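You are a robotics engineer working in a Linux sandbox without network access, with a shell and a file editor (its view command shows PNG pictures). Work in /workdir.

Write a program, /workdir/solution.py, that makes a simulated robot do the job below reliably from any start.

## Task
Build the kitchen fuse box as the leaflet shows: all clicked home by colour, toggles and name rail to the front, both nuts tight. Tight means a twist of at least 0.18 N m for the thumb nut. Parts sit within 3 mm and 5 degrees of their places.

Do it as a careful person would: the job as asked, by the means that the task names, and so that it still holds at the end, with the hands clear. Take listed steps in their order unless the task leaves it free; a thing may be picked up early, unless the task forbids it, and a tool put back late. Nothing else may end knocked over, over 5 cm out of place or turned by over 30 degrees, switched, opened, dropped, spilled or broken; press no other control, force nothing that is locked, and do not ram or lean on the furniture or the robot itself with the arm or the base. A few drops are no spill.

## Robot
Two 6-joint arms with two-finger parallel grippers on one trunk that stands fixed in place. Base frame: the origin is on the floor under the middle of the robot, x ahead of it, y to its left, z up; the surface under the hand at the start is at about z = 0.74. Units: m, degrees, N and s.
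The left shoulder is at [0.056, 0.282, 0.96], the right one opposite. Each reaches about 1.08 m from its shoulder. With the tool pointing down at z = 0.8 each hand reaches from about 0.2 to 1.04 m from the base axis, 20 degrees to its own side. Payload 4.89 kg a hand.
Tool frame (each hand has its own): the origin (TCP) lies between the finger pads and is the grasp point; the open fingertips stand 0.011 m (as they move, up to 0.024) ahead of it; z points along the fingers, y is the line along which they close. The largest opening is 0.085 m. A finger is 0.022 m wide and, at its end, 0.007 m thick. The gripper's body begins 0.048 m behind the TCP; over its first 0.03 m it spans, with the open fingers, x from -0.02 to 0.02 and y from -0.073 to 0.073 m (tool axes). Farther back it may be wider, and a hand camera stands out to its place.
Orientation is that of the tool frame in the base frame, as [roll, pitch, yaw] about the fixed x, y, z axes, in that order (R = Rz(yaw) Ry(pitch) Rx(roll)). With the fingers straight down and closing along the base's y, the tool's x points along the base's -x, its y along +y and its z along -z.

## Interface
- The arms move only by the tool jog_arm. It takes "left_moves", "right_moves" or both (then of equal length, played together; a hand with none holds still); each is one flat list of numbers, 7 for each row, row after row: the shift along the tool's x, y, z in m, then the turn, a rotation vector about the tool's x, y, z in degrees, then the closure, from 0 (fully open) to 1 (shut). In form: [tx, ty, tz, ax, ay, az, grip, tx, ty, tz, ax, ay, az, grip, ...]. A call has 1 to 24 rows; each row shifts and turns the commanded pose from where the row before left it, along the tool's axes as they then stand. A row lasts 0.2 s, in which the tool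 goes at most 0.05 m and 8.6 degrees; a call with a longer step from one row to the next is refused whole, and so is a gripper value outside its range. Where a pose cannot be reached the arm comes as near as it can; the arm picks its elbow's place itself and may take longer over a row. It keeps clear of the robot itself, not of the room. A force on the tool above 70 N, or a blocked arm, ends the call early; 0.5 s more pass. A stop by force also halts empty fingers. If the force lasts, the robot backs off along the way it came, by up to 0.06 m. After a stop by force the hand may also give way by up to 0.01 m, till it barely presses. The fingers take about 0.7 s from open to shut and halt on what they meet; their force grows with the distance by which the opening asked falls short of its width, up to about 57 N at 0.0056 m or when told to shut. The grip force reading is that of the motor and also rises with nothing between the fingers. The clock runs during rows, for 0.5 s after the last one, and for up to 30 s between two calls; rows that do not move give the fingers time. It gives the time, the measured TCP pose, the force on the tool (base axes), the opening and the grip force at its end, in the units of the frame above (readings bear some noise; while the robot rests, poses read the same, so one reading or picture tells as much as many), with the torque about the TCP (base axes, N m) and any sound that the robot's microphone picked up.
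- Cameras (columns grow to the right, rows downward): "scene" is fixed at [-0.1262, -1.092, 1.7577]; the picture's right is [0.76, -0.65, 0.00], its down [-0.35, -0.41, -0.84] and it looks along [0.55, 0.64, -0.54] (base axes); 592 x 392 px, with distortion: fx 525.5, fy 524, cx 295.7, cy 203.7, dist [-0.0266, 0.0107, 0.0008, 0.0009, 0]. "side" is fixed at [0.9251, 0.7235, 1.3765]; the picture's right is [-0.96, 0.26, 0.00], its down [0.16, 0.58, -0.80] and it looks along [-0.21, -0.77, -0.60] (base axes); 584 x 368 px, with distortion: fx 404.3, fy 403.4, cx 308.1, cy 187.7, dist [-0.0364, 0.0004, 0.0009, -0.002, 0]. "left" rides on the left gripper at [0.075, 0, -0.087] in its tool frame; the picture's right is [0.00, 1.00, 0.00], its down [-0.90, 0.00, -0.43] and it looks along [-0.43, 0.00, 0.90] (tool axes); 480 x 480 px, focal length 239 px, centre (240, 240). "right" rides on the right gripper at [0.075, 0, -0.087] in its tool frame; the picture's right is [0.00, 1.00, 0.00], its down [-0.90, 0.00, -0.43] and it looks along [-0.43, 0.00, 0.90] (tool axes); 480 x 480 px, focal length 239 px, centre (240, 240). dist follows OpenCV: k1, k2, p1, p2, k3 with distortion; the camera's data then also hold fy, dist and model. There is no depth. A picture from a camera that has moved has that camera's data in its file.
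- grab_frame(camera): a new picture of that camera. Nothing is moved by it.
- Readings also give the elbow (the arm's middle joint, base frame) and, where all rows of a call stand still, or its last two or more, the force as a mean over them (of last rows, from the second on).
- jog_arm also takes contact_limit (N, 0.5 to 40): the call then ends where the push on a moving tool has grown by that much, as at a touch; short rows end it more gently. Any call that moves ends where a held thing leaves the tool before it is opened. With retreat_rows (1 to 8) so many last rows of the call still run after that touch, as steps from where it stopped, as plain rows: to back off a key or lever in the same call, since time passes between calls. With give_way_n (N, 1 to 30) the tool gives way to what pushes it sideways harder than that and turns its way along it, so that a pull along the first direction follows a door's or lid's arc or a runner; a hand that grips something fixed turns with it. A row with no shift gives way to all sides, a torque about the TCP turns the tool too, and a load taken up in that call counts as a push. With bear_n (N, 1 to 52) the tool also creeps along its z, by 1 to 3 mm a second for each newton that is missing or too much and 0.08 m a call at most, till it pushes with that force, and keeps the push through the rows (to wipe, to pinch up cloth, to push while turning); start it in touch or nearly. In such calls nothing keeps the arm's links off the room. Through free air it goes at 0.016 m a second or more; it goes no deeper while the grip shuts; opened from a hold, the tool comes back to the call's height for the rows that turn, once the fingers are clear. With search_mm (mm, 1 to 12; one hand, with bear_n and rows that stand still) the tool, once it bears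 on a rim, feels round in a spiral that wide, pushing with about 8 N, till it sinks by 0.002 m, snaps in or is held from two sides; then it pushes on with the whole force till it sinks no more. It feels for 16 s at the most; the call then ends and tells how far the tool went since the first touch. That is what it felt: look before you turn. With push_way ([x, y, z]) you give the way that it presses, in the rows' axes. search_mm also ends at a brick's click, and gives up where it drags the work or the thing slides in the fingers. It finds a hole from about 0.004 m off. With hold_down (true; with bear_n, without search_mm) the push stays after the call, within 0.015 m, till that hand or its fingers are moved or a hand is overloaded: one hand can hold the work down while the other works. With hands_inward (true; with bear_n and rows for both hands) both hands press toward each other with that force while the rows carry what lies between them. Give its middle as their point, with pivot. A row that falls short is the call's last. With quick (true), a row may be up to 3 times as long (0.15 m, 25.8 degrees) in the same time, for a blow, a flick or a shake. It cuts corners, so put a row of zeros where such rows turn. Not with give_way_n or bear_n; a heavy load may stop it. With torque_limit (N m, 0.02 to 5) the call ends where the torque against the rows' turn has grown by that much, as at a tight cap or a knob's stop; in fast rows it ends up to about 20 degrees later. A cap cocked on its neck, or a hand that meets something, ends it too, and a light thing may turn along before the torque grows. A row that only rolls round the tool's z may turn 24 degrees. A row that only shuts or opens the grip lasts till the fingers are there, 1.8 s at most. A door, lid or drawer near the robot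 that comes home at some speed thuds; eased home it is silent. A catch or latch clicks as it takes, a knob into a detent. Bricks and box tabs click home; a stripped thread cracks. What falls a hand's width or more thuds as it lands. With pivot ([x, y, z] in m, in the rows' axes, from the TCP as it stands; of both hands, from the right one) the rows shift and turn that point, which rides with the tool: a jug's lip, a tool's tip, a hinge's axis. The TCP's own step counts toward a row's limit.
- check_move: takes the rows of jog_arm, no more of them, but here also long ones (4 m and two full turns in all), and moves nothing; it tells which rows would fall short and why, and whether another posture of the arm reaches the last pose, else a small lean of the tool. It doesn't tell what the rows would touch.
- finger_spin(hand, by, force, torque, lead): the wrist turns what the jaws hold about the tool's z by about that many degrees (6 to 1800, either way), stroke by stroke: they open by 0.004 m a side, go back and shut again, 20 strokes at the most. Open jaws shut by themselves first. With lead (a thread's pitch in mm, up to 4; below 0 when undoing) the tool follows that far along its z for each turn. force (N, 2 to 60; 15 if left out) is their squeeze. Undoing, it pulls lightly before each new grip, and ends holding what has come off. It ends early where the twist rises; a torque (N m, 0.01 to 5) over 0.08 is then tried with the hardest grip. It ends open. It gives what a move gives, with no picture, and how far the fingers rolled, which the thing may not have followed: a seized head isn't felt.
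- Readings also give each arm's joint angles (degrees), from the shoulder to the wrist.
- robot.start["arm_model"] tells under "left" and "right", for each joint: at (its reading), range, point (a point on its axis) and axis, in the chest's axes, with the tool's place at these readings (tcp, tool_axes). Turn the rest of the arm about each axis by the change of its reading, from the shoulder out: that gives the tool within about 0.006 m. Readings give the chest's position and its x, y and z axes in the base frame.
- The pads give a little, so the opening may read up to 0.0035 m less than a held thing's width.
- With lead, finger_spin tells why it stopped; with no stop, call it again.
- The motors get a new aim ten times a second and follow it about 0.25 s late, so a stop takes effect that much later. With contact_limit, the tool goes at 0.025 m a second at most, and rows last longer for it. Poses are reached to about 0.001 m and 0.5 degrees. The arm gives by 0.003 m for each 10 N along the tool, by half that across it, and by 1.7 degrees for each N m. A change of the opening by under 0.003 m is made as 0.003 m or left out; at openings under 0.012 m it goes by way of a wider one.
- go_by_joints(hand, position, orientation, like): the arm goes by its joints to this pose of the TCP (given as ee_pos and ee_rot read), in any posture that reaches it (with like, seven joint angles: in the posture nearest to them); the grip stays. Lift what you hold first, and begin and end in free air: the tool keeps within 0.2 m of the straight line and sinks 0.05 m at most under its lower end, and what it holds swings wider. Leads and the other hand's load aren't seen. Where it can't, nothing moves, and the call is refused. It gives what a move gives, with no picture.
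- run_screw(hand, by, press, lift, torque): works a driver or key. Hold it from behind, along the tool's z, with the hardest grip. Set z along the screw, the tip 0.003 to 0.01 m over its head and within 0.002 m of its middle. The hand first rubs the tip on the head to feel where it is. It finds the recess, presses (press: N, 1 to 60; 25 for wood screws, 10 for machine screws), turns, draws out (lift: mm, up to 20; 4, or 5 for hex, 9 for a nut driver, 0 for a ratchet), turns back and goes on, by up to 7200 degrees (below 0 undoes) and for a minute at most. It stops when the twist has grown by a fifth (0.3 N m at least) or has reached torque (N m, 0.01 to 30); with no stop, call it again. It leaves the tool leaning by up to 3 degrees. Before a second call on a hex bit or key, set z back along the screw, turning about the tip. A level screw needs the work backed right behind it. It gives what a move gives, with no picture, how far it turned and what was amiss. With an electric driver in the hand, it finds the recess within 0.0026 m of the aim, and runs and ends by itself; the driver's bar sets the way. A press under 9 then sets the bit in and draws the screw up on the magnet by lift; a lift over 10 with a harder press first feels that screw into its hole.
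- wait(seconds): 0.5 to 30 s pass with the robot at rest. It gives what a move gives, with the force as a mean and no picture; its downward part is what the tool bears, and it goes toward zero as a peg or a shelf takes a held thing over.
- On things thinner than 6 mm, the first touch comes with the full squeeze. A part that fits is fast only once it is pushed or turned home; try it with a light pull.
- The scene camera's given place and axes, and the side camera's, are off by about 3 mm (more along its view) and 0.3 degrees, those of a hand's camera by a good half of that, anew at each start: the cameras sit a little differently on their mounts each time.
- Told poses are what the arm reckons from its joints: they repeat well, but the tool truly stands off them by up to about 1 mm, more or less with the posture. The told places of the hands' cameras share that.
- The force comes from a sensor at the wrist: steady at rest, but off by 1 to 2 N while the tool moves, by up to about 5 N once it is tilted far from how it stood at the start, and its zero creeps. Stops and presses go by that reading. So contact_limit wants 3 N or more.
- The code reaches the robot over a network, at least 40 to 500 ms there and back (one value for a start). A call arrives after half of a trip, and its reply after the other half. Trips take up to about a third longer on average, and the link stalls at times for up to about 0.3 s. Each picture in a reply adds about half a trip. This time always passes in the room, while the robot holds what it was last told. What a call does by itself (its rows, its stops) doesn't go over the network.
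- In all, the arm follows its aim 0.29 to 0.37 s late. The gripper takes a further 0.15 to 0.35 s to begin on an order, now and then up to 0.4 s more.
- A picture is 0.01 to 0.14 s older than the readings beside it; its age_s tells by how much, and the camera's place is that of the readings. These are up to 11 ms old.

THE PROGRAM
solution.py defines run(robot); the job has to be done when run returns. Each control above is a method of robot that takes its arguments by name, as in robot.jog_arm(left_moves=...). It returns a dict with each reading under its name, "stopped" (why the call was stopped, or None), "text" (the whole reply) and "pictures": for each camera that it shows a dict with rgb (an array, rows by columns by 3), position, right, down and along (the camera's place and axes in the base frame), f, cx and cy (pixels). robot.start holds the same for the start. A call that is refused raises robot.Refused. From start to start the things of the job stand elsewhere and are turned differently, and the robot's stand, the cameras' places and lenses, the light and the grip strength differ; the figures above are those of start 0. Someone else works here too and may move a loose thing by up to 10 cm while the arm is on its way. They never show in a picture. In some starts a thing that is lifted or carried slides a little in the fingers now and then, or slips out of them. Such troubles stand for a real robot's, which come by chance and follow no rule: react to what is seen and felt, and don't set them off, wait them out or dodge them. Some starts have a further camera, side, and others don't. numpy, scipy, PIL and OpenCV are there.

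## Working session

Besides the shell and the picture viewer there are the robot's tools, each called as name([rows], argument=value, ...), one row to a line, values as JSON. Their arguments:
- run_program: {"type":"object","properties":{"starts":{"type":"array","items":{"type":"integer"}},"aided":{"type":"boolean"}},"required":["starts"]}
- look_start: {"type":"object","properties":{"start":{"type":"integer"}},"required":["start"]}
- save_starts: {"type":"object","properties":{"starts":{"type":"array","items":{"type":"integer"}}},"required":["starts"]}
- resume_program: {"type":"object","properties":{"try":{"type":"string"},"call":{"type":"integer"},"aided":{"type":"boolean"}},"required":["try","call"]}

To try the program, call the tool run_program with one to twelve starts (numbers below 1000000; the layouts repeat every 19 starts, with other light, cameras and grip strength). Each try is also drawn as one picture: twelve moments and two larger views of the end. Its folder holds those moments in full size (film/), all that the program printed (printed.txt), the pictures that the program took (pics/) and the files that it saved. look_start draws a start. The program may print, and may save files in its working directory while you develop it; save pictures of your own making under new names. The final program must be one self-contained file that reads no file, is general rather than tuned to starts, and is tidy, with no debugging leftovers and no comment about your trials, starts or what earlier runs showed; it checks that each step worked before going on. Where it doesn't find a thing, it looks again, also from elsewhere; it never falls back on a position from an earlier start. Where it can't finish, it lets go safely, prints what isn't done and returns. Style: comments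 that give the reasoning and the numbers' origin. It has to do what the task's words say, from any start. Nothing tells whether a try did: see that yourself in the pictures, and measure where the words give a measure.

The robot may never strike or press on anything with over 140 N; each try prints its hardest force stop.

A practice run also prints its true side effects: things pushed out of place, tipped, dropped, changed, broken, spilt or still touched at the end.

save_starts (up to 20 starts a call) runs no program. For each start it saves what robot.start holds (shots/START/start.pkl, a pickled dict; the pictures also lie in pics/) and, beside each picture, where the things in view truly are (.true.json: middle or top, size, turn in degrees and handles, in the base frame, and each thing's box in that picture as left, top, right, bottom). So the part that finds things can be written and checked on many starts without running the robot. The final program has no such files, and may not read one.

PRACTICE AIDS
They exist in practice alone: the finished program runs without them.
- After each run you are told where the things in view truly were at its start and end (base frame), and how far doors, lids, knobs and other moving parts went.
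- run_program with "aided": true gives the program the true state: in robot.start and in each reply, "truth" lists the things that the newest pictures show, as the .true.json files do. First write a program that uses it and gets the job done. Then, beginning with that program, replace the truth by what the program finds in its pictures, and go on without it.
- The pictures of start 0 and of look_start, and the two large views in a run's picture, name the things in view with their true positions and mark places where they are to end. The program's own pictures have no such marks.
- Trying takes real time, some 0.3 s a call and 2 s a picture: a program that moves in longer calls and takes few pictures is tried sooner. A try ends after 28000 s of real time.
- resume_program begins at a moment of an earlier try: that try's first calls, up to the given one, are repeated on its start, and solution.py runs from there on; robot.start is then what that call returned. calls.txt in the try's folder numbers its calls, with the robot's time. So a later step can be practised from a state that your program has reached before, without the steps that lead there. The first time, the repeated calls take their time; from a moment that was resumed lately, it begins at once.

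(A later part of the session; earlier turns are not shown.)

```bash
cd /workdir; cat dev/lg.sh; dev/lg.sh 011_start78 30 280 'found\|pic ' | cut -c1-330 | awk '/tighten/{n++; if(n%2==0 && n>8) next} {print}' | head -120
```

```text
#!/bin/bash
# lg.sh run [from-t] [to-t] [grep -v pattern]
sed '/Traceback/,$d' /workdir/runs/$1/log.txt | awk -v a=${2:-0} -v b=${3:-9999} '$1>=a && $1<=b' | grep -Ev "${4:-XXXX}" | sed -E 's/ +/ /g; s/\[ /[/g; s/ \]/]/g; s/^ //; s/\.[0-9] c[0-9]+//; s/-0\.([] ])/0\1/g; s/([0-9])\.([] ])/\1\2/g; s/(\.[0-9])[0-9]([] ][^a-z0-9]|\])/\1\2/g; s/stopped in row//; s/; the commanded pose is now the measured one//' | cut -c1-170
34 shut 16.0 [-0.16 0.2 0.5]
35 carry (25, 118)
42 pic 8 right true-est [-0.7 -0.27 0.2] tilt 0
42 box 0.78 0.2 [0.9 -1.43 0.1] [-0.02 0 -0.0]
42 held 0.77 other 0.77 moved [-0.59 0.17 0.2] [-0.24 0.11 0.5] [0.04 0.1 -0.0]
48 pic 9 right true-est [0.6 -1.0 -0.0] tilt 0
48 box 0.47 0.2 [0.8 -1.03 0.1] [-0.01 0.03 0.0]
48 held 0.78 other 0.78 moved [0.13 0.15 0.2] [0.22 0.12 0.3] [-0.11 0.26 0.0]
54 contact [-0.41 0.12 0.5] [0.1 -0.23 0.3]
55 press 6 [0.5 -0.13 5.1] [0.3 0 -0.1] 
56 press 12 [-2.3 -1.13 14.9] [0.4 0.1 -0.1] 
59 pic 10 right
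59 pic 11 right
59 cover 0.9 [0.0 -0.1 0.9] [-0.07 0.0 -0.2]
59 STEP thumb nut
59 plan thumb nut right seat (0, 0) cost 30 tests 2/528 room 6.0 6.0 zone 0 lean 0 0 w 27.0 43 37 tip [0 0 6.5]
63 pic 12 right
63 review thumb nut 0.63 1.0 [0.4 -0.41 0.0] [0 -0.01 0]
67 shut 26.9 [-0.3 0.12 0.4]
69 carry (37, 119)
78 pic 13 right true-est [0 -0.68 0.2] tilt 0
78 box 0.58 0.5 [0.5 -0.98 0.8] [-0.05 0.0 -0.0]
78 held 0.75 other 0.75 moved [-0.04 0.08 0.1] [-0.2 0.07 0.3] [-0.0 -0.09 0]
81 pic 14 right true-est [0.1 -0.54 0.1] tilt 1
81 box 0.60 0.4 [0.6 -0.82 0.8] [-0.03 0.0 -0.1]
81 held 0.74 other 0.74 moved [0.01 0.04 0.0] [-0.07 0.04 0.1] [-0.0 -0.07 0]
86 contact [-0.12 0.11 7.9] [-0.55 0.6 -0.8]
88 nut 7.9 [0.73 0.13 23.9] [-0.04 0 0]
92 regrip 26.9 [2 -2 2.3] [-0.06 0.01 0.0] [0.3 -0.77 24.1]
96 stroke 331.6 None [0.4 -0.5 0] [-0.0 -0.03 0.0] [0.3 -0.77 23.3] 
96 pic 15 right
102 regrip 26.9 [-2.1 -3 3.2] [-0.09 0.04 0.0] [0.0 -0.97 23.1]
106 stroke 663.4 None [-2.3 -3.7 0] [0.0 -0.03 0.0] [0.2 -0.87 22.1] 
106 pic 16 right
112 regrip 26.9 [-2.5 -3.1 2.5] [-0.0 -0.03 0.0] [0.4 -0.87 22.4]
117 stroke 995.2 None [-0.2 -0.8 0.5] [0.0 -0.05 0.0] [0.4 -0.57 21.6] 
117 pic 17 right
123 regrip 26.9 [-2.2 -3.6 3] [0 0.0 -0.0] [0.4 -0.67 21.3]
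127 stroke 1327.0 None [0 -0.2 0.3] [-0.0 -0.01 0.0] [0.2 -0.87 20.4] 
127 pic 18 right
133 regrip 26.9 [-0.6 -0.4 2.7] [-0.08 0 0.0] [0.2 -0.97 20.0]
137 stroke 1659.1 None [0.3 -0.3 0.8] [0.01 0.04 0.0] [0.4 -0.77 19.0] 
137 pic 19 right
143 regrip 26.9 [-0.5 -2 0.4] [0.0 -0.01 0.0] [0.2 -0.77 19.1]
147 stroke 1991.0 None [-2.1 -2.5 1.3] [-0.0 -0.03 0.0] [0.3 -0.67 18.3] 
147 pic 20 right
152 regrip 26.5 [-0.1 -1.2 3.2] [-0.09 0.05 0.0] [0.4 -0.47 18.5]
155 STOP  10 (right hand): the torque grew by the amount asked
155 stroke 2178.05  10 (right hand): the torque grew by the amount asked [0.9 -0.1 -0.1] [-0.12 0.1 -0.3] [0.4 -0.77 18.0] 
155 pic 21 right
156 tighten 19.2 [-0.16, -0.05, 0.3] 
157 tighten 20.7 [0.28, 0.0, 0.3] 
158 tighten 22.2 [-0.21, 0.09, 0.3] 
159 tighten 23.6 [-0.06, 0.03, 0.3] 
160 tighten 24.9 [-0.03, 0.04, 0.4] 
162 pic 22 right
162 STEP thumb nut
162 plan thumb nut right seat (0, 0) cost 29 tests 2/506 room 6.0 6.0 zone 0 lean 0 0 w 27.0 43 37 tip [0 0 6.5]
165 pic 23 right
165 review busbar 0.62 0.9 [2.0 -0.58 0.0] [0.0 -0.0 -0.1]
165 review thumb nut 0.75 1.0 [1.3 -0.0 -0.0] [0.0 -0.04 0]
170 shut 26.9 [-0.05 0.09 0.4]
172 carry (12, 119)
175 pic 24 right true-est [-0.2 -0.21 0.1] tilt 1
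175 box 0.49 0.5 [0.1 -0.7 0.8] [-0.05 0.0 -0.3]
175 held 0.59 other 0.60 moved [-0.61 0.13 0] [-1.11 0.13 0.7] [-0.1 -0.01 0]
178 pic 25 right true-est [-0.3 -0.23 0.5] tilt 0
178 box 0.51 0.4 [0.1 -0.83 0.8] [-0.07 0.0 -0.3]
178 held 0.61 other 0.61 moved [-0.1 0.02 0.1] [-0.44 0.01 0.6] [-0.05 0 0]
182 contact [-0.28 0.66 8.7] [-0.0 -1.2 -0.8]
185 nut 8.7 [0.15 0.23 24.0] [0.05 0.01 0]
189 regrip 26.0 [1.8 -1.9 2.1] [-0.0 -0.03 0.0] [0.5 -0.57 24.3]
192 stroke 331.8 None [0.7 -0.9 0] [0.0 -0.07 0.0] [0.15 0.43 23.2] 
192 pic 26 right
198 regrip 26.0 [2 -2 2] [-0.1 -0.07 0.0] [0.4 -0.07 22.8]
203 stroke 663.7 None [1.7 3.4 0.1] [-0.0 -0.14 0.0] [0.45 0.63 21.9] 
203 pic 27 right
209 regrip 26.5 [-0.3 -0.9 2.7] [-0.0 -0.0 -0.0] [0.2 -0.17 22.0]
213 stroke 995.3 None [-0.2 0.1 0.5] [0 -0.04 0.0] [0.15 0.13 21.1] 
213 pic 28 right
219 regrip 26.5 [2.2 -2.1 2.3] [-0.0 -0.01 0] [0.3 -0.07 21.4]
223 stroke 1327.1 None [0.4 -0.2 0.4] [0 -0.05 0.0] [0.25 0.33 20.2] 
223 pic 29 right
229 regrip 26.5 [-0.3 -0.9 2.3] [0.0 -0.0 -0.0] [0.45 0.03 20.4]
234 stroke 1658.5 None [1.9 -0.8 -0.2] [0.06 0.02 0.0] [0.25 0.23 19.6] 
234 pic 30 right
240 regrip 26.5 [0 -0.8 2.7] [0.04 0 -0.0] [0.3 -0.07 19.7]
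244 stroke 1990.4 None [0.7 0 1.5] [0.02 0.05 0.0] [0.45 0.43 18.9] 
244 pic 31 right
250 regrip 26.9 [-0.1 -0.5 2.9] [-0.0 -0.02 0.0] [0.45 0.13 18.9]
253 STOP  9 (right hand): the torque grew by the amount asked
253 stroke 2161.02  9 (right hand): the torque grew by the amount asked [1.4 1.1 -0.1] [-0.1 -0.2 -0.0] [-0.3 -0.07 18.1] 
253 pic 32 right
254 tighten 4.2 [-0.04, -0.05, -0.0] 
255 tighten 5.8 [0.27, 0.1, 0.1] 
256 tighten 7.3 [0.39, 0.19, 0.0] 
257 tighten 8.6 [0.12, -0.08, 0.1] 
259 tighten 11.5 [-0.21, 0.06, 0.0] 
260 tighten 14.7 [0.33, 0.02, 0.2] 
262 tighten 17.4 [0.04, 0.16, 0.2] 
264 tighten 20.2 [0.07, 0.01, 0.3] 
266 tighten 23.1 [0.11, -0.05, 0.4] 
269 pic 33 right
275 END cpu 22.89
```

```bash
cd /workdir; for s in 78 85 81; do echo == $s; grep -a "STOP\|SPIN\|spin\|tighten\|  nut \|stroke 2\|HEARD\|contact\|cover 0" runs/011_start$s/log.txt | sed -E 's/ +/ /g; s/; the commanded pose is now the measured one//; s/stopped in row//g' | awk '/tighten/{printf "%s:%s ", $4, $7; next} {print "\n" $0}' | grep -v '^$' | cut -c1-520; done
```

```text
== 78
 23.6 c9 found cover 0.89 [-276.22 89.81 36.79] up [-0. -0. 1.]
 29.1 c11 review cover 0.89 0.90 [-1.25 -0.27 -0.18] [-0.08 0.09 -0.02]
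 54.2 c24 contact [-0.41 0.12 0.55] [ 0.16 -0.23 0.37]
 59.4 c31 cover 0.90 [ 0.02 -0.1 0.93] [-0.07 0.09 -0.26]
 86.7 c47 contact [-0.12 0.11 7.96] [-0.55 0.62 -0.8 ]
 88.9 c49 nut 7.96 [ 0.73 0.13 23.99] [-0.04 0. 0. ]
 155.4 c69 STOP  10 (right hand): the torque grew by the amount asked
 155.4 c69 stroke 2178.05  10 (right hand): the torque grew by the amount asked [ 0.9 -0.1 -0.1] [-0.12 0.13 -0.31] [ 0.43 -0.77 18.09] 
19.2:0.35] 20.71:0.33] 22.21:0.36] 23.65:0.36] 24.95:0.45] 
 182.9 c92 contact [-0.28 0.66 8.72] [-0.04 -1.26 -0.81]
 185.1 c94 nut 8.72 [ 0.15 0.23 24.05] [0.05 0.01 0. ]
 253.6 c114 STOP  9 (right hand): the torque grew by the amount asked
 253.6 c114 stroke 2161.02  9 (right hand): the torque grew by the amount asked [ 1.4 1.1 -0.1] [-0.14 -0.2 -0.06] [-0.35 -0.07 18.15] 
4.28:-0.01] 5.84:0.11] 7.34:0.06] 8.61:0.15] 10.04:0.13] 11.51:0.09] 12.91:0.21] 14.71:0.23] 15.81:0.26] 17.41:0.21] 19.01:0.33] 20.21:0.37] 21.71:0.38] 23.11:0.4] 24.51:0.42] 
== 85
 20.6 c7 found cover 0.79 [-276.77 90.13 36.49] up [-0. 0. 1.]
 39.6 c13 review cover 0.84 0.95 [-0.31 -1.36 -0.04] [0. 0.06 0.17]
 65.8 c25 contact [-0.9 0.25 0.28] [ 0.52 -0.17 1.37]
 72.0 c32 cover 0.86 [1.58 0.72 1.02] [-0.09 0.11 -0.02]
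 114.1 c51 contact [-0.29 0.33 5. ] [-0.12 -0.02 1.16]
 116.8 c53 nut 5.0 [ 0.07 0. 24.07] [-0.01 -0.05 -0.01]
 218.6 c67 SPIN {'hand': 'right', 'by': 900, 'force': 30, 'torque': 0.27, 'lead': 1.0} 0, -0.2, 0.3] | right_mean force: [0.09, -0.14, 0.35] | right_moment: [0.02, 0.01, -0.01] | right_opening: 0.0405 | right_grip_force: 0.2 | right_joint angles: [6.2, 52.1, 0.0, 54.5, 107.2, 90.2, 79.9] | right_elbow: [0.392, -0.377, 1.221] | chest position: [0.0, 0.0, 0.9601] | chest axes: [[1.0, 0.0, 0.0], [0.0, 1.0, 0.0], [0.0, 0.0, 1.0]] | fingers rolled: 793.0 | strokes: 6 | stopped: the twist at the wrist rose to the torque 
 218.6 c67 STOP the twist at the wrist rose to the torque asked for
 218.6 c67 spin ['strokes: 6', 'stopped: the twist at the wrist rose to the torque asked for'] the twist at the wrist rose to the torque asked for ['fingers rolled: 793.0'] [-0.73 -0.2 18.77]
80.91:0.32] 82.52:0.28] 84.23:0.23] 85.53:0.3] 87.14:0.35] 88.54:0.37] 90.05:0.35] 91.35:0.4] 92.76:0.45] 
 257.9 c95 contact [ 0.46 -0.75 5.13] [0.53 0.8 0.66]
 260.6 c97 nut 5.13 [-0.15 0.55 24.1 ] [-0.03 0.04 -0.01]
 362.3 c122 STOP  11 (right hand): the torque grew by the amount asked
 362.3 c122 stroke 2150.4  11 (right hand): the torque grew by the amount asked [1.9 0.3 1.4] [-0.23 0.1 -0.12] [ 0.15 0.25 18.3 ] 
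-0.41:0.15] 1.09:-0.02] 2.49:0.16] 3.89:0.19] 5.39:0.17] 6.9:0.21] 8.3:0.28] 9.82:0.25] 11.32:0.26] 12.92:0.37] 14.22:0.3] 15.73:0.41] 
== 81
 17.0 c7 found cover 0.86 [-277.28 89.98 36.42] up [-0. -0. 1.]
 45.4 c21 review cover 0.85 0.93 [0.74 0.45 0.36] [ 0.07 -0.01 -0.02]
 56.6 c25 HEARD ['heard: thud']
 66.3 c33 found cover 0.82 [-245.4 63.1 46.46] up [0.08 0. 1. ]
 102.9 c43 review cover 0.65 0.93 [-0.1 0.03 -0.03] [ 0.02 0.02 -0.01]
 128.9 c56 contact [0.38 0.48 0.22] [ 0.16 -0.32 1.54]
 134.1 c63 cover 0.86 [-0.24 0.81 0.87] [ 0.11 0.07 -0.16]
 183.4 c93 contact [-0.16 -0.16 9.53] [-0.04 0.18 0.69]
 185.7 c95 nut 9.53 [ 0.37 0. 24.21] [-0.09 -0.25 -0.01]
 256.7 c115 STOP  9 (left hand): the torque grew by the amount asked
 256.7 c115 stroke 2155.67  9 (left hand): the torque grew by the amount asked [2.4 0.6 0. ] [-0.03 0.02 -0.27] [-0.63 0.7 18.21] 
0.97:0.26] -0.63:0.23] -2.23:0.37] -3.33:0.36] -4.82:0.42] 
 317.6 c154 contact [-0.62 -0.7 9.42] [-0.51 -0.06 0.46]
 319.9 c156 nut 9.42 [ 0.05 -0.23 24.2 ] [-0.09 0.02 0. ]
 393.0 c176 STOP  9 (left hand): the torque grew by the amount asked
 393.0 c176 stroke 2165.58  9 (left hand): the torque grew by the amount asked [-0.3 -0.3 -0.7] [ 0.19 -0.31 -0.1 ] [ 0.25 -0.03 18.1 ] 
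-8.81:0.07] -10.44:-0.05] -11.84:-0.08] -13.31:0.12] -14.61:0.19] -16.2:0.22] -17.4:0.25] -19.11:0.27] -20.41:0.24] -21.91:0.32] -23.41:0.32] -24.81:0.34] -26.21:0.39] -27.63:0.43] 
```

```bash
cd /workdir; dev/lg.sh 011_start76 30 330 'found\|pic ' | grep -v "pic \|found" | awk '/tighten/{n++; if(n>4) next} {print}' | head -70
```

```text
30 plan cover left seat (0, 0) cost 21 tests 6/440 room 6.0 6.0 zone 0 lean 0 0 w 16.0 32 26 tip [0 -44 64]
34 review cover 0.84 0.9 [-0.88 2.7 -0.4] [0 -0.04 0.2]
39 shut 15.9 [-1 -0.79 0.8]
41 carry (20, 118)
45 box 0.73 0.3 [-1.82 0.0 -0.4] [-0.0 -0.04 0.2]
45 held 0.77 other 0.79 moved [-0.57 0.04 0.6] [-0.61 0.02 0.8] [0.0 -0.0 -0.0]
52 box 0.50 0.2 [-2.21 0.0 -0.3] [-0.0 -0.02 0.2]
52 held 0.80 other 0.78 moved [0.13 0.15 0.2] [0.13 0.1 0.4] [-0.08 0.13 0.0]
58 contact [-0.05 0.5 -0.0] [-0.29 0.2 -0.6]
59 press 6 [-0.4 -0.11 5.8] [0.2 0 -0.1] 
60 press 12 [-2.89 1.69 12.2] [0.3 -0.1 -0.1] 
63 cover 0.8 [0.62 1.37 0.4] [-0.0 -0.0 -0.2]
63 STEP thumb nut
63 plan thumb nut left seat (0, 0) cost 30 tests 2/506 room 6.0 6.0 zone 0 lean 0 0 w 27.0 43 37 tip [0 0 6.5]
67 review thumb nut 0.68 1.0 [-0.8 -0.3 0.0] [0.02 0 0]
72 shut 26.8 [-0.3 -0.66 0.0]
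74 carry (13, 118)
77 box 0.56 0.4 [-2.4 -0.32 0.4] [0.0 -0.0 -0.1]
77 held 0.83 other 0.85 moved [-0.53 0.0 -0.0] [-0.83 0.04 0.3] [-0.0 -0.02 0]
81 box 0.54 0.4 [-2.6 -0.21 0.5] [0.0 -0.0 -0.1]
81 held 0.87 other 0.87 moved [-0.12 0.02 0.1] [-0.37 0.02 0.5] [0.0 -0.01 0]
85 contact [0.2 -0.52 9.9] [-0.8 -0.1 0.9]
88 nut 9.9 [-0.26 0.36 24.3] [0.0 -0.05 0.0]
91 regrip 0.0 [-3.8 -1.4 6.6] [0.1 0.08 0.0] [-0.4 -0.44 26.2]
95 stroke 332.2 None [-2.8 -2.8 4.9] [-0.0 -0.06 0.0] [0.0 -0.64 25.4] 
101 regrip 0.0 [-3.5 -0.3 6.2] [0 0.1 0.0] [0.1 -0.44 25.4]
105 stroke 664.2 None [-1.7 -3.4 3.9] [0.08 0.01 0.0] [-0.0 -0.54 24.5] 
111 regrip 0.0 [-4.4 -0.9 6.1] [0.09 0.07 0.0] [-0.2 -0.54 24.5]
116 stroke 996.1 None [-2.5 -3.5 5.2] [0.0 -0.04 0.0] [0.2 -0.54 23.7] 
122 regrip 0.0 [-2 -1.7 5.8] [0.0 -0.05 0.0] [0.4 -0.74 23.6]
126 stroke 1328.0 None [-2.2 -3.4 4.3] [0.1 -0.03 0.0] [-0.1 -0.64 23.0] 
132 STOP  18 (left hand): the held thing left the tool
132 regrip 0.0 [-0.4 0 0.8] [0.0 -0.08 0.0] [-0.3 -0.64 23.0]
136 stroke 1660.1 None [-0.9 -0.4 0.5] [0.0 -0.12 0.0] [-0.2 -0.84 23.0] 
142 regrip 0.0 [-1.2 -0.2 2.2] [0.0 -0.13 0.0] [0.0 -0.64 22.9]
145 stroke 1992.4 None [-0.4 -1.1 3.1] [0.0 -0.11 0.0] [0.0 -0.74 22.1] 
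151 regrip 0.0 [-0.7 -0.3 2.6] [0.0 -0.05 0.0] [0.0 -0.34 22.1]
155 stroke 2324.2 None [0.3 -2.1 2.7] [0.0 -0.04 0.0] [-0.3 -0.94 21.4] 
161 regrip 0.0 [-1.6 -0.5 4] [-0.0 -0.05 0] [0.0 -0.94 21.4]
179 stroke 2654.2 None [-0.7 -0.2 3.2] [0 -0.12 0.0] [-0.1 -1.04 20.9] 
185 regrip 0.0 [-1 -0.1 4.4] [-0.01 0.02 0.0] [-0.1 -0.94 20.9]
201 stroke 2984.3 None [0.2 -1.5 3.3] [-0.0 -0.04 0.0] [-0.6 -0.54 20.4] 
207 regrip 0.0 [-3.4 -0.3 4.4] [0 0.05 0.0] [-0.2 -0.74 20.4]
209 STOP  3 (left hand): the held thing left the tool
209 stroke 2995.66  3 (left hand): the held thing left the tool [-1 -0.3 0.7] [0.0 -0.17 0.0] [-0.6 -1.04 20.5] 
210 tighten 153.1 [0.02, -0.13, 0.0] 
211 tighten 151.8 [0.03, -0.1, 0.0] 
212 tighten 150.1 [0.04, -0.05, 0.0] 
212 tighten 148.8 [-0.02, -0.08, 0.0] 
235 regrip 0.0 [-0.9 0.4 2.5] [-0.0 -0.09 0] [-0.6 -1.14 20.4]
252 stroke 3325.8 None [-0.9 -1.3 3.4] [-0.0 -0.07 0.0] [-0.8 -1.54 20.5] 
258 regrip 0.0 [-1 -0.3 3.8] [0.03 0 0.0] [-0.7 -1.64 20.4]
275 stroke 3656.0 None [0.2 -3.2 5.5] [-0.0 -0.12 0.0] [-0.8 -2.04 20.6] 
282 regrip 0.0 [-2.4 -2.7 5.7] [-0.03 0 0.0] [-0.9 -2.04 20.5]
284 STOP  3 (left hand): the held thing left the tool
284 stroke 3666.48  3 (left hand): the held thing left the tool [-0.7 -0.1 1] [0 -0.12 0.0] [-0.8 -1.84 20.5] 
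310 regrip 0.0 [-0.4 0.1 2.3] [-0.0 -0.08 0] [-0.3 -1.54 20.3]
327 stroke 3996.5 None [0.1 -0.7 3.1] [0 0 0.0] [-0.7 -1.94 20.3] 
327 TROUBLE the nut does not get tight
```

```bash
cd /workdir; F='pic |box |held |press|carry|shut|regrip|stroke|tighten|contact|   put| put \['; for s in 81 82 83; do echo == $s; dev/lg.sh 011_start$s 22 600 "$F" | grep -v "found.*up \[0 0 1\]$" | cut -c1-140| sed 's/tests.*lean/lean/'; done
```

```text
== 81
29 found earth bar 0.6 [-161 199.23 7] up [0 1 0]
38 inspect [-160.89 198.5] 4
38 found earth bar 0.6 [-162.29 199.56 7.1] up [0 1 0]
38 plan cover left seat (0, 0) cost 21 lean 0 0 w 16.0 32 26 tip [0 -44 64]
45 review cover 0.85 0.9 [0.74 0.45 0.3] [0.0 -0.0 -0.0]
52 DROP cover [-203.64 57.64 160.5]
56 HEARD ['heard: thud']
56 TROUBLE the cover has left the fingers
66 inspect [-152.92 42.8] 4
66 review thumb nut 0.27 1.0 [0.1 0.1 -0.0] [0.0 -0.01 0]
66 found cover 0.8 [-245.4 63.1 46.4] up [0.08 0 1]
91 inspect [-190.4 -39.2] 4
91 found thumb nut 0.5 [-190.4 -38.76 7.9] up [0.03 0 1]
91 found thumb nut 0.5 [-190.4 -38.76 7.9] up [0.03 0 1]
91 plan cover left seat (0, 0) cost 22 lean 4 0 w 16.0 32 26 tip [0 -44 64]
102 review cover 0.65 0.9 [-0.1 0.0 -0.0] [0.02 0.0 -0.0]
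134 cover 0.8 [-0.24 0.81 0.8] [0.11 0.0 -0.1]
134 STEP thumb nut
134 plan thumb nut left seat (0, 0) cost 30 lean 2 0 w 27.0 43 37 tip [0 0 6.5]
137 review thumb nut 0.60 1.0 [-0.26 0.1 -0.4] [0.18 1.6 -1.7]
145 DROP thumb nut [-167.7 -29.69 94.2]
148 TROUBLE the thumb nut has left the fingers
158 inspect [-122.4 -9.2] 4
158 plan thumb nut left seat (0, 0) cost 31 lean 0 0 w 27.0 43 37 tip [0 0 6.5]
163 review thumb nut 0.60 1.0 [-0.4 -0.8 -0.3] [-0.0 -0.01 0]
185 nut 9.5 [0.37 0 24.2] [-0.0 -0.2 -0.0]
256 STOP  9 (left hand): the torque grew by the amount asked
263 STEP thumb nut
263 plan thumb nut left seat (0, 0) cost 31 lean 0 0 w 27.0 43 37 tip [0 0 6.5]
266 review busbar 0.69 0.8 [1.1 0.26 0.0] [0.02 0 -0.1]
266 review thumb nut 0.75 1.0 [1.0 -0.25 0.0] [0 -0.03 0]
272 DROP thumb nut [180 -40 85]
282 TROUBLE the thumb nut has left the fingers
293 inspect [160.2 -30.0] 4
293 review blue breaker 0.67 1.0 [1.2 -1.23 0.0] [0.05 0 -0.0]
293 review red breaker 0.66 1.0 [1.2 -1.32 0.0] [0.08 0.05 0.1]
293 review neutral bar 0.60 0.8 [2.1 -0.02 0.0] [0.0 -0.01 1.0]
293 plan thumb nut left seat (0, 0) cost 30 lean 0 0 w 27.0 43 37 tip [0 0 6.5]
297 review blue breaker 0.62 1.0 [-1.41 0.16 0.5] [0.06 0.0 -0.1]
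297 review thumb nut 0.78 1.0 [-1.15 0.1 -0.4] [0 0.04 0]
319 nut 9.4 [0.0 -0.23 24.2] [-0.09 0.02 0]
393 STOP  9 (left hand): the torque grew by the amount asked
414 END cpu 58.18
== 82
30 found earth bar 0.7 [-4.2 -144.44 6.9] up [0 1 0]
39 inspect [-4.6 -144.9] 4
39 found earth bar 0.6 [-1.9 -144.26 5.7] up [0.21 0.93 0.3]
39 plan earth bar right put (0, 0) cost 71 lean 34 40 w 70.0 85.0 80 tip [0 1.54 10.8]
47 review earth bar 0.01 1.0 [0.0 -0.0 -0.0] [-0.1 -0.1 -0.0]
47 found earth bar 0.5 [-14.6 -194.5 -3.6] up [0 1 0]
47 TROUBLE things round the earth bar are not as they were seen
47 plan earth bar right put (0, 0) cost 98 lean 40 50 w 70.0 85.0 80 tip [0 1.65 10.3]
51 review earth bar 0.70 1.0 [0.2 -0.9 -0.0] [0 0 -0.1]
69 plan earth bar right seat (0, 0) cost 24 lean 0 0 w 14.0 30 24 tip [0 0 10.5]
74 review earth bar 0.61 1.0 [-0.3 -0.43 0.0] [0.0 -0.02 0]
113 STEP neutral bar
113 plan neutral bar right put (0, 0) cost 106 lean 0 0 w 22.0 38 32 tip [0 -3.5 11]
115 review neutral bar 0.85 1.0 [-1.27 1.05 0.0] [0.03 0.0 -0.3]
122 DROP neutral bar [180 -60 39.5]
129 TROUBLE the neutral bar has left the fingers
141 inspect [180.1 -60.3] 4
141 found neutral bar 0.7 [181.1 -57.53 7.1] up [0 1 0]
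141 plan neutral bar right put (0, 0) cost 99 lean 0 0 w 22.0 38 32 tip [0 -3.5 11]
149 review neutral bar 0.86 1.0 [-0.5 -0.1 -0.0] [-0.05 0.01 0.1]
164 plan neutral bar right put (0, 0) cost 100 lean 40 50 w 70.0 85.0 80 tip [0 1.65 10.3]
169 review neutral bar 0.68 1.0 [-0.1 0.3 -0.0] [0 0 -0.3]
188 plan neutral bar right seat (0, 0) cost 29 lean 0 0 w 14.0 30 24 tip [0 0 10.5]
193 review neutral bar 0.60 1.0 [-0.6 -1.41 0.0] [0 0 -0.0]
231 STEP earth leakage switch
231 plan earth leakage switch right put (0, 0) cost 83 lean 30 60 w 45.0 61 55 tip [1 0 55.5]
238 review earth leakage switch 0.82 1.0 [0.5 0.76 0.2] [0.0 -0.1 -0.0]
258 plan earth leakage switch right seat (0, 0) cost 14 lean 0 0 w 45.0 61 55 tip [0 0 46.5]
261 review earth leakage switch 0.60 1.0 [-0.3 -1.74 0.0] [0.0 -0.03 0.2]
271 DROP earth leakage switch [-30 -150 69.8]
276 TROUBLE the earth leakage switch has left the fingers
287 inspect [-30.6 -150.0] 4
323 found earth leakage switch 0.5 [-7.6 -162.07 40.9] up [0 1 0]
334 inspect [-4.6 -156.8] 4
334 found earth leakage switch 0.7 [-9.3 -165.87 32.9] up [0 0.18 0.9]
334 plan earth leakage switch right seat (0, 0) cost 16 lean 10 0 w 45.0 61 55 tip [0 0 46.5]
346 review earth leakage switch 0.60 1.0 [0.13 0.05 0.2] [-0.1 -0.21 0.0]
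387 END cpu 92.44
== 83
33 plan neutral bar left put (0, 0) cost 137 lean 20 20 w 22.0 38 32 tip [-4.3 -0.32 11]
40 review neutral bar 0.74 1.0 [1.1 -0.37 0] [0 0 0.1]
62 plan neutral bar left put (0, 0) cost 98 lean 60 30 w 70.0 85.0 80 tip [0 4.61 8.9]
70 review grey breaker 0.64 0.8 [-1.6 -1.1 -0.0] [-0.06 0.0 -0.0]
70 review yellow breaker 0.49 0.7 [-1.3 -0.88 0] [0.01 0.0 -0.5]
70 review neutral bar 0.77 1.0 [-1.1 -1.2 -0.0] [0.01 0.01 0.3]
76 STOP  1 (left hand): the arm was blocked (forearm on something outside)
76 touch 23.4 [1.2 -0.8 1.1]
78 STOP  1 (left hand): the arm was blocked (forearm on something outside)
78 touch 22.3 [0.5 -1 0.9]
78 TROUBLE something is in the way of the fingers
98 inspect [151.3 -226.2] 4
98 found neutral bar 0.6 [149.8 -225.9 -3.6] up [0 1 0]
98 plan neutral bar left put (0, 0) cost 105 lean 40 50 w 70.0 85.0 80 tip [0 1.65 10.3]
105 review blue breaker 0.57 0.9 [12.4 -11.49 0.4] [0.04 0.01 1.8]
105 review neutral bar 0.62 1.0 [1.0 -2.1 0.0] [0.1 0.0 -0.0]
127 plan neutral bar left seat (0, 0) cost 31 lean 0 0 w 14.0 30 24 tip [0 0 12]
132 review neutral bar 0.62 1.0 [-0.1 -1.25 0.1] [-0.0 -0.01 0.0]
163 STEP earth bar
163 plan earth bar left put (-10, 0) cost 117 lean 10 10 w 70.0 85.0 80 tip [0 -0.54 9.0]
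167 review earth bar 0.71 1.0 [0.2 -0.8 0.0] [0 0 0.1]
190 plan earth bar left put (0, 0) cost 99 lean 40 50 w 70.0 85.0 80 tip [0 1.65 10.3]
193 review earth bar 0.56 1.0 [0.32 0.58 0.1] [-0.01 0.03 10.0]
193 TROUBLE things round the earth bar are not as they were seen
193 plan earth bar left put (0, 0) cost 95 lean 40 50 w 70.0 85.0 80 tip [0 1.65 10.3]
196 review earth bar 0.62 1.0 [-0.08 0.2 -0.0] [0.01 0.0 -0.1]
218 plan earth bar left seat (0, 0) cost 28 lean 0 0 w 14.0 30 24 tip [0 0 9]
223 review earth bar 0.60 1.0 [-0.1 -1.15 0.0] [0 -0.01 0.4]
271 STEP earth leakage switch
271 plan earth leakage switch left put (0, 0) cost 93 lean 50 40 w 45.0 54 55 tip [8.96 0 59.4]
278 review blue breaker 0.19 0.7 [-4.87 7.5 -0.5] [-0.0 -0.03 0.9]
278 review earth leakage switch 0.80 1.0 [0.5 -0.93 0.1] [0.0 -0.0 -0.2]
278 TROUBLE things round the earth leakage switch are not as they were seen
293 inspect [281.3 -37.8] 4
293 plan earth leakage switch left put (0, 0) cost 134 lean 20 70 w 45.0 54 55 tip [11.94 0 59.3]
302 review earth leakage switch 0.71 1.0 [-0.3 -0.2 -0.0] [-0.03 0.0 -0.1]
310 DROP earth leakage switch [150 -220 53.3]
316 TROUBLE the earth leakage switch has left the fingers
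329 inspect [149.7 -219.3] 4
329 found earth leakage switch 0.8 [164.7 -254.7 7.3] up [1 0 0]
329 plan earth leakage switch left seat (0, 0) cost 137 lean 60 30 w 45.0 61 55 tip [12.26 0 48.2]
342 review grey breaker 0.48 0.9 [8.6 -2.82 0.5] [0.04 0.12 0.4]
342 review red breaker 0.43 0.9 [-0.44 1.63 0.2] [0.04 0.0 -0.1]
342 review thumb nut 0.70 1.0 [8 8.87 0.2] [-0.06 0.01 0]
342 review blue breaker 0.51 0.7 [17.6 -2.5 -0.4] [0.03 0.02 1.3]
342 review earth leakage switch 0.69 1.0 [3.14 1.8 -0.1] [0.16 0 0.8]
395 END cpu 49.38
```

```bash
cd /workdir; ls; wc -l src/*
```

```text
dev
pics
runs
shots
solution.py
src
start0
tmp
   135 src/a_geom.py
   163 src/b_parts.py
   149 src/c_arm.py
   276 src/d_motion.py
   427 src/e_vision.py
   186 src/f_plan.py
   187 src/g_world.py
   439 src/h_job.py
  1962 total
```

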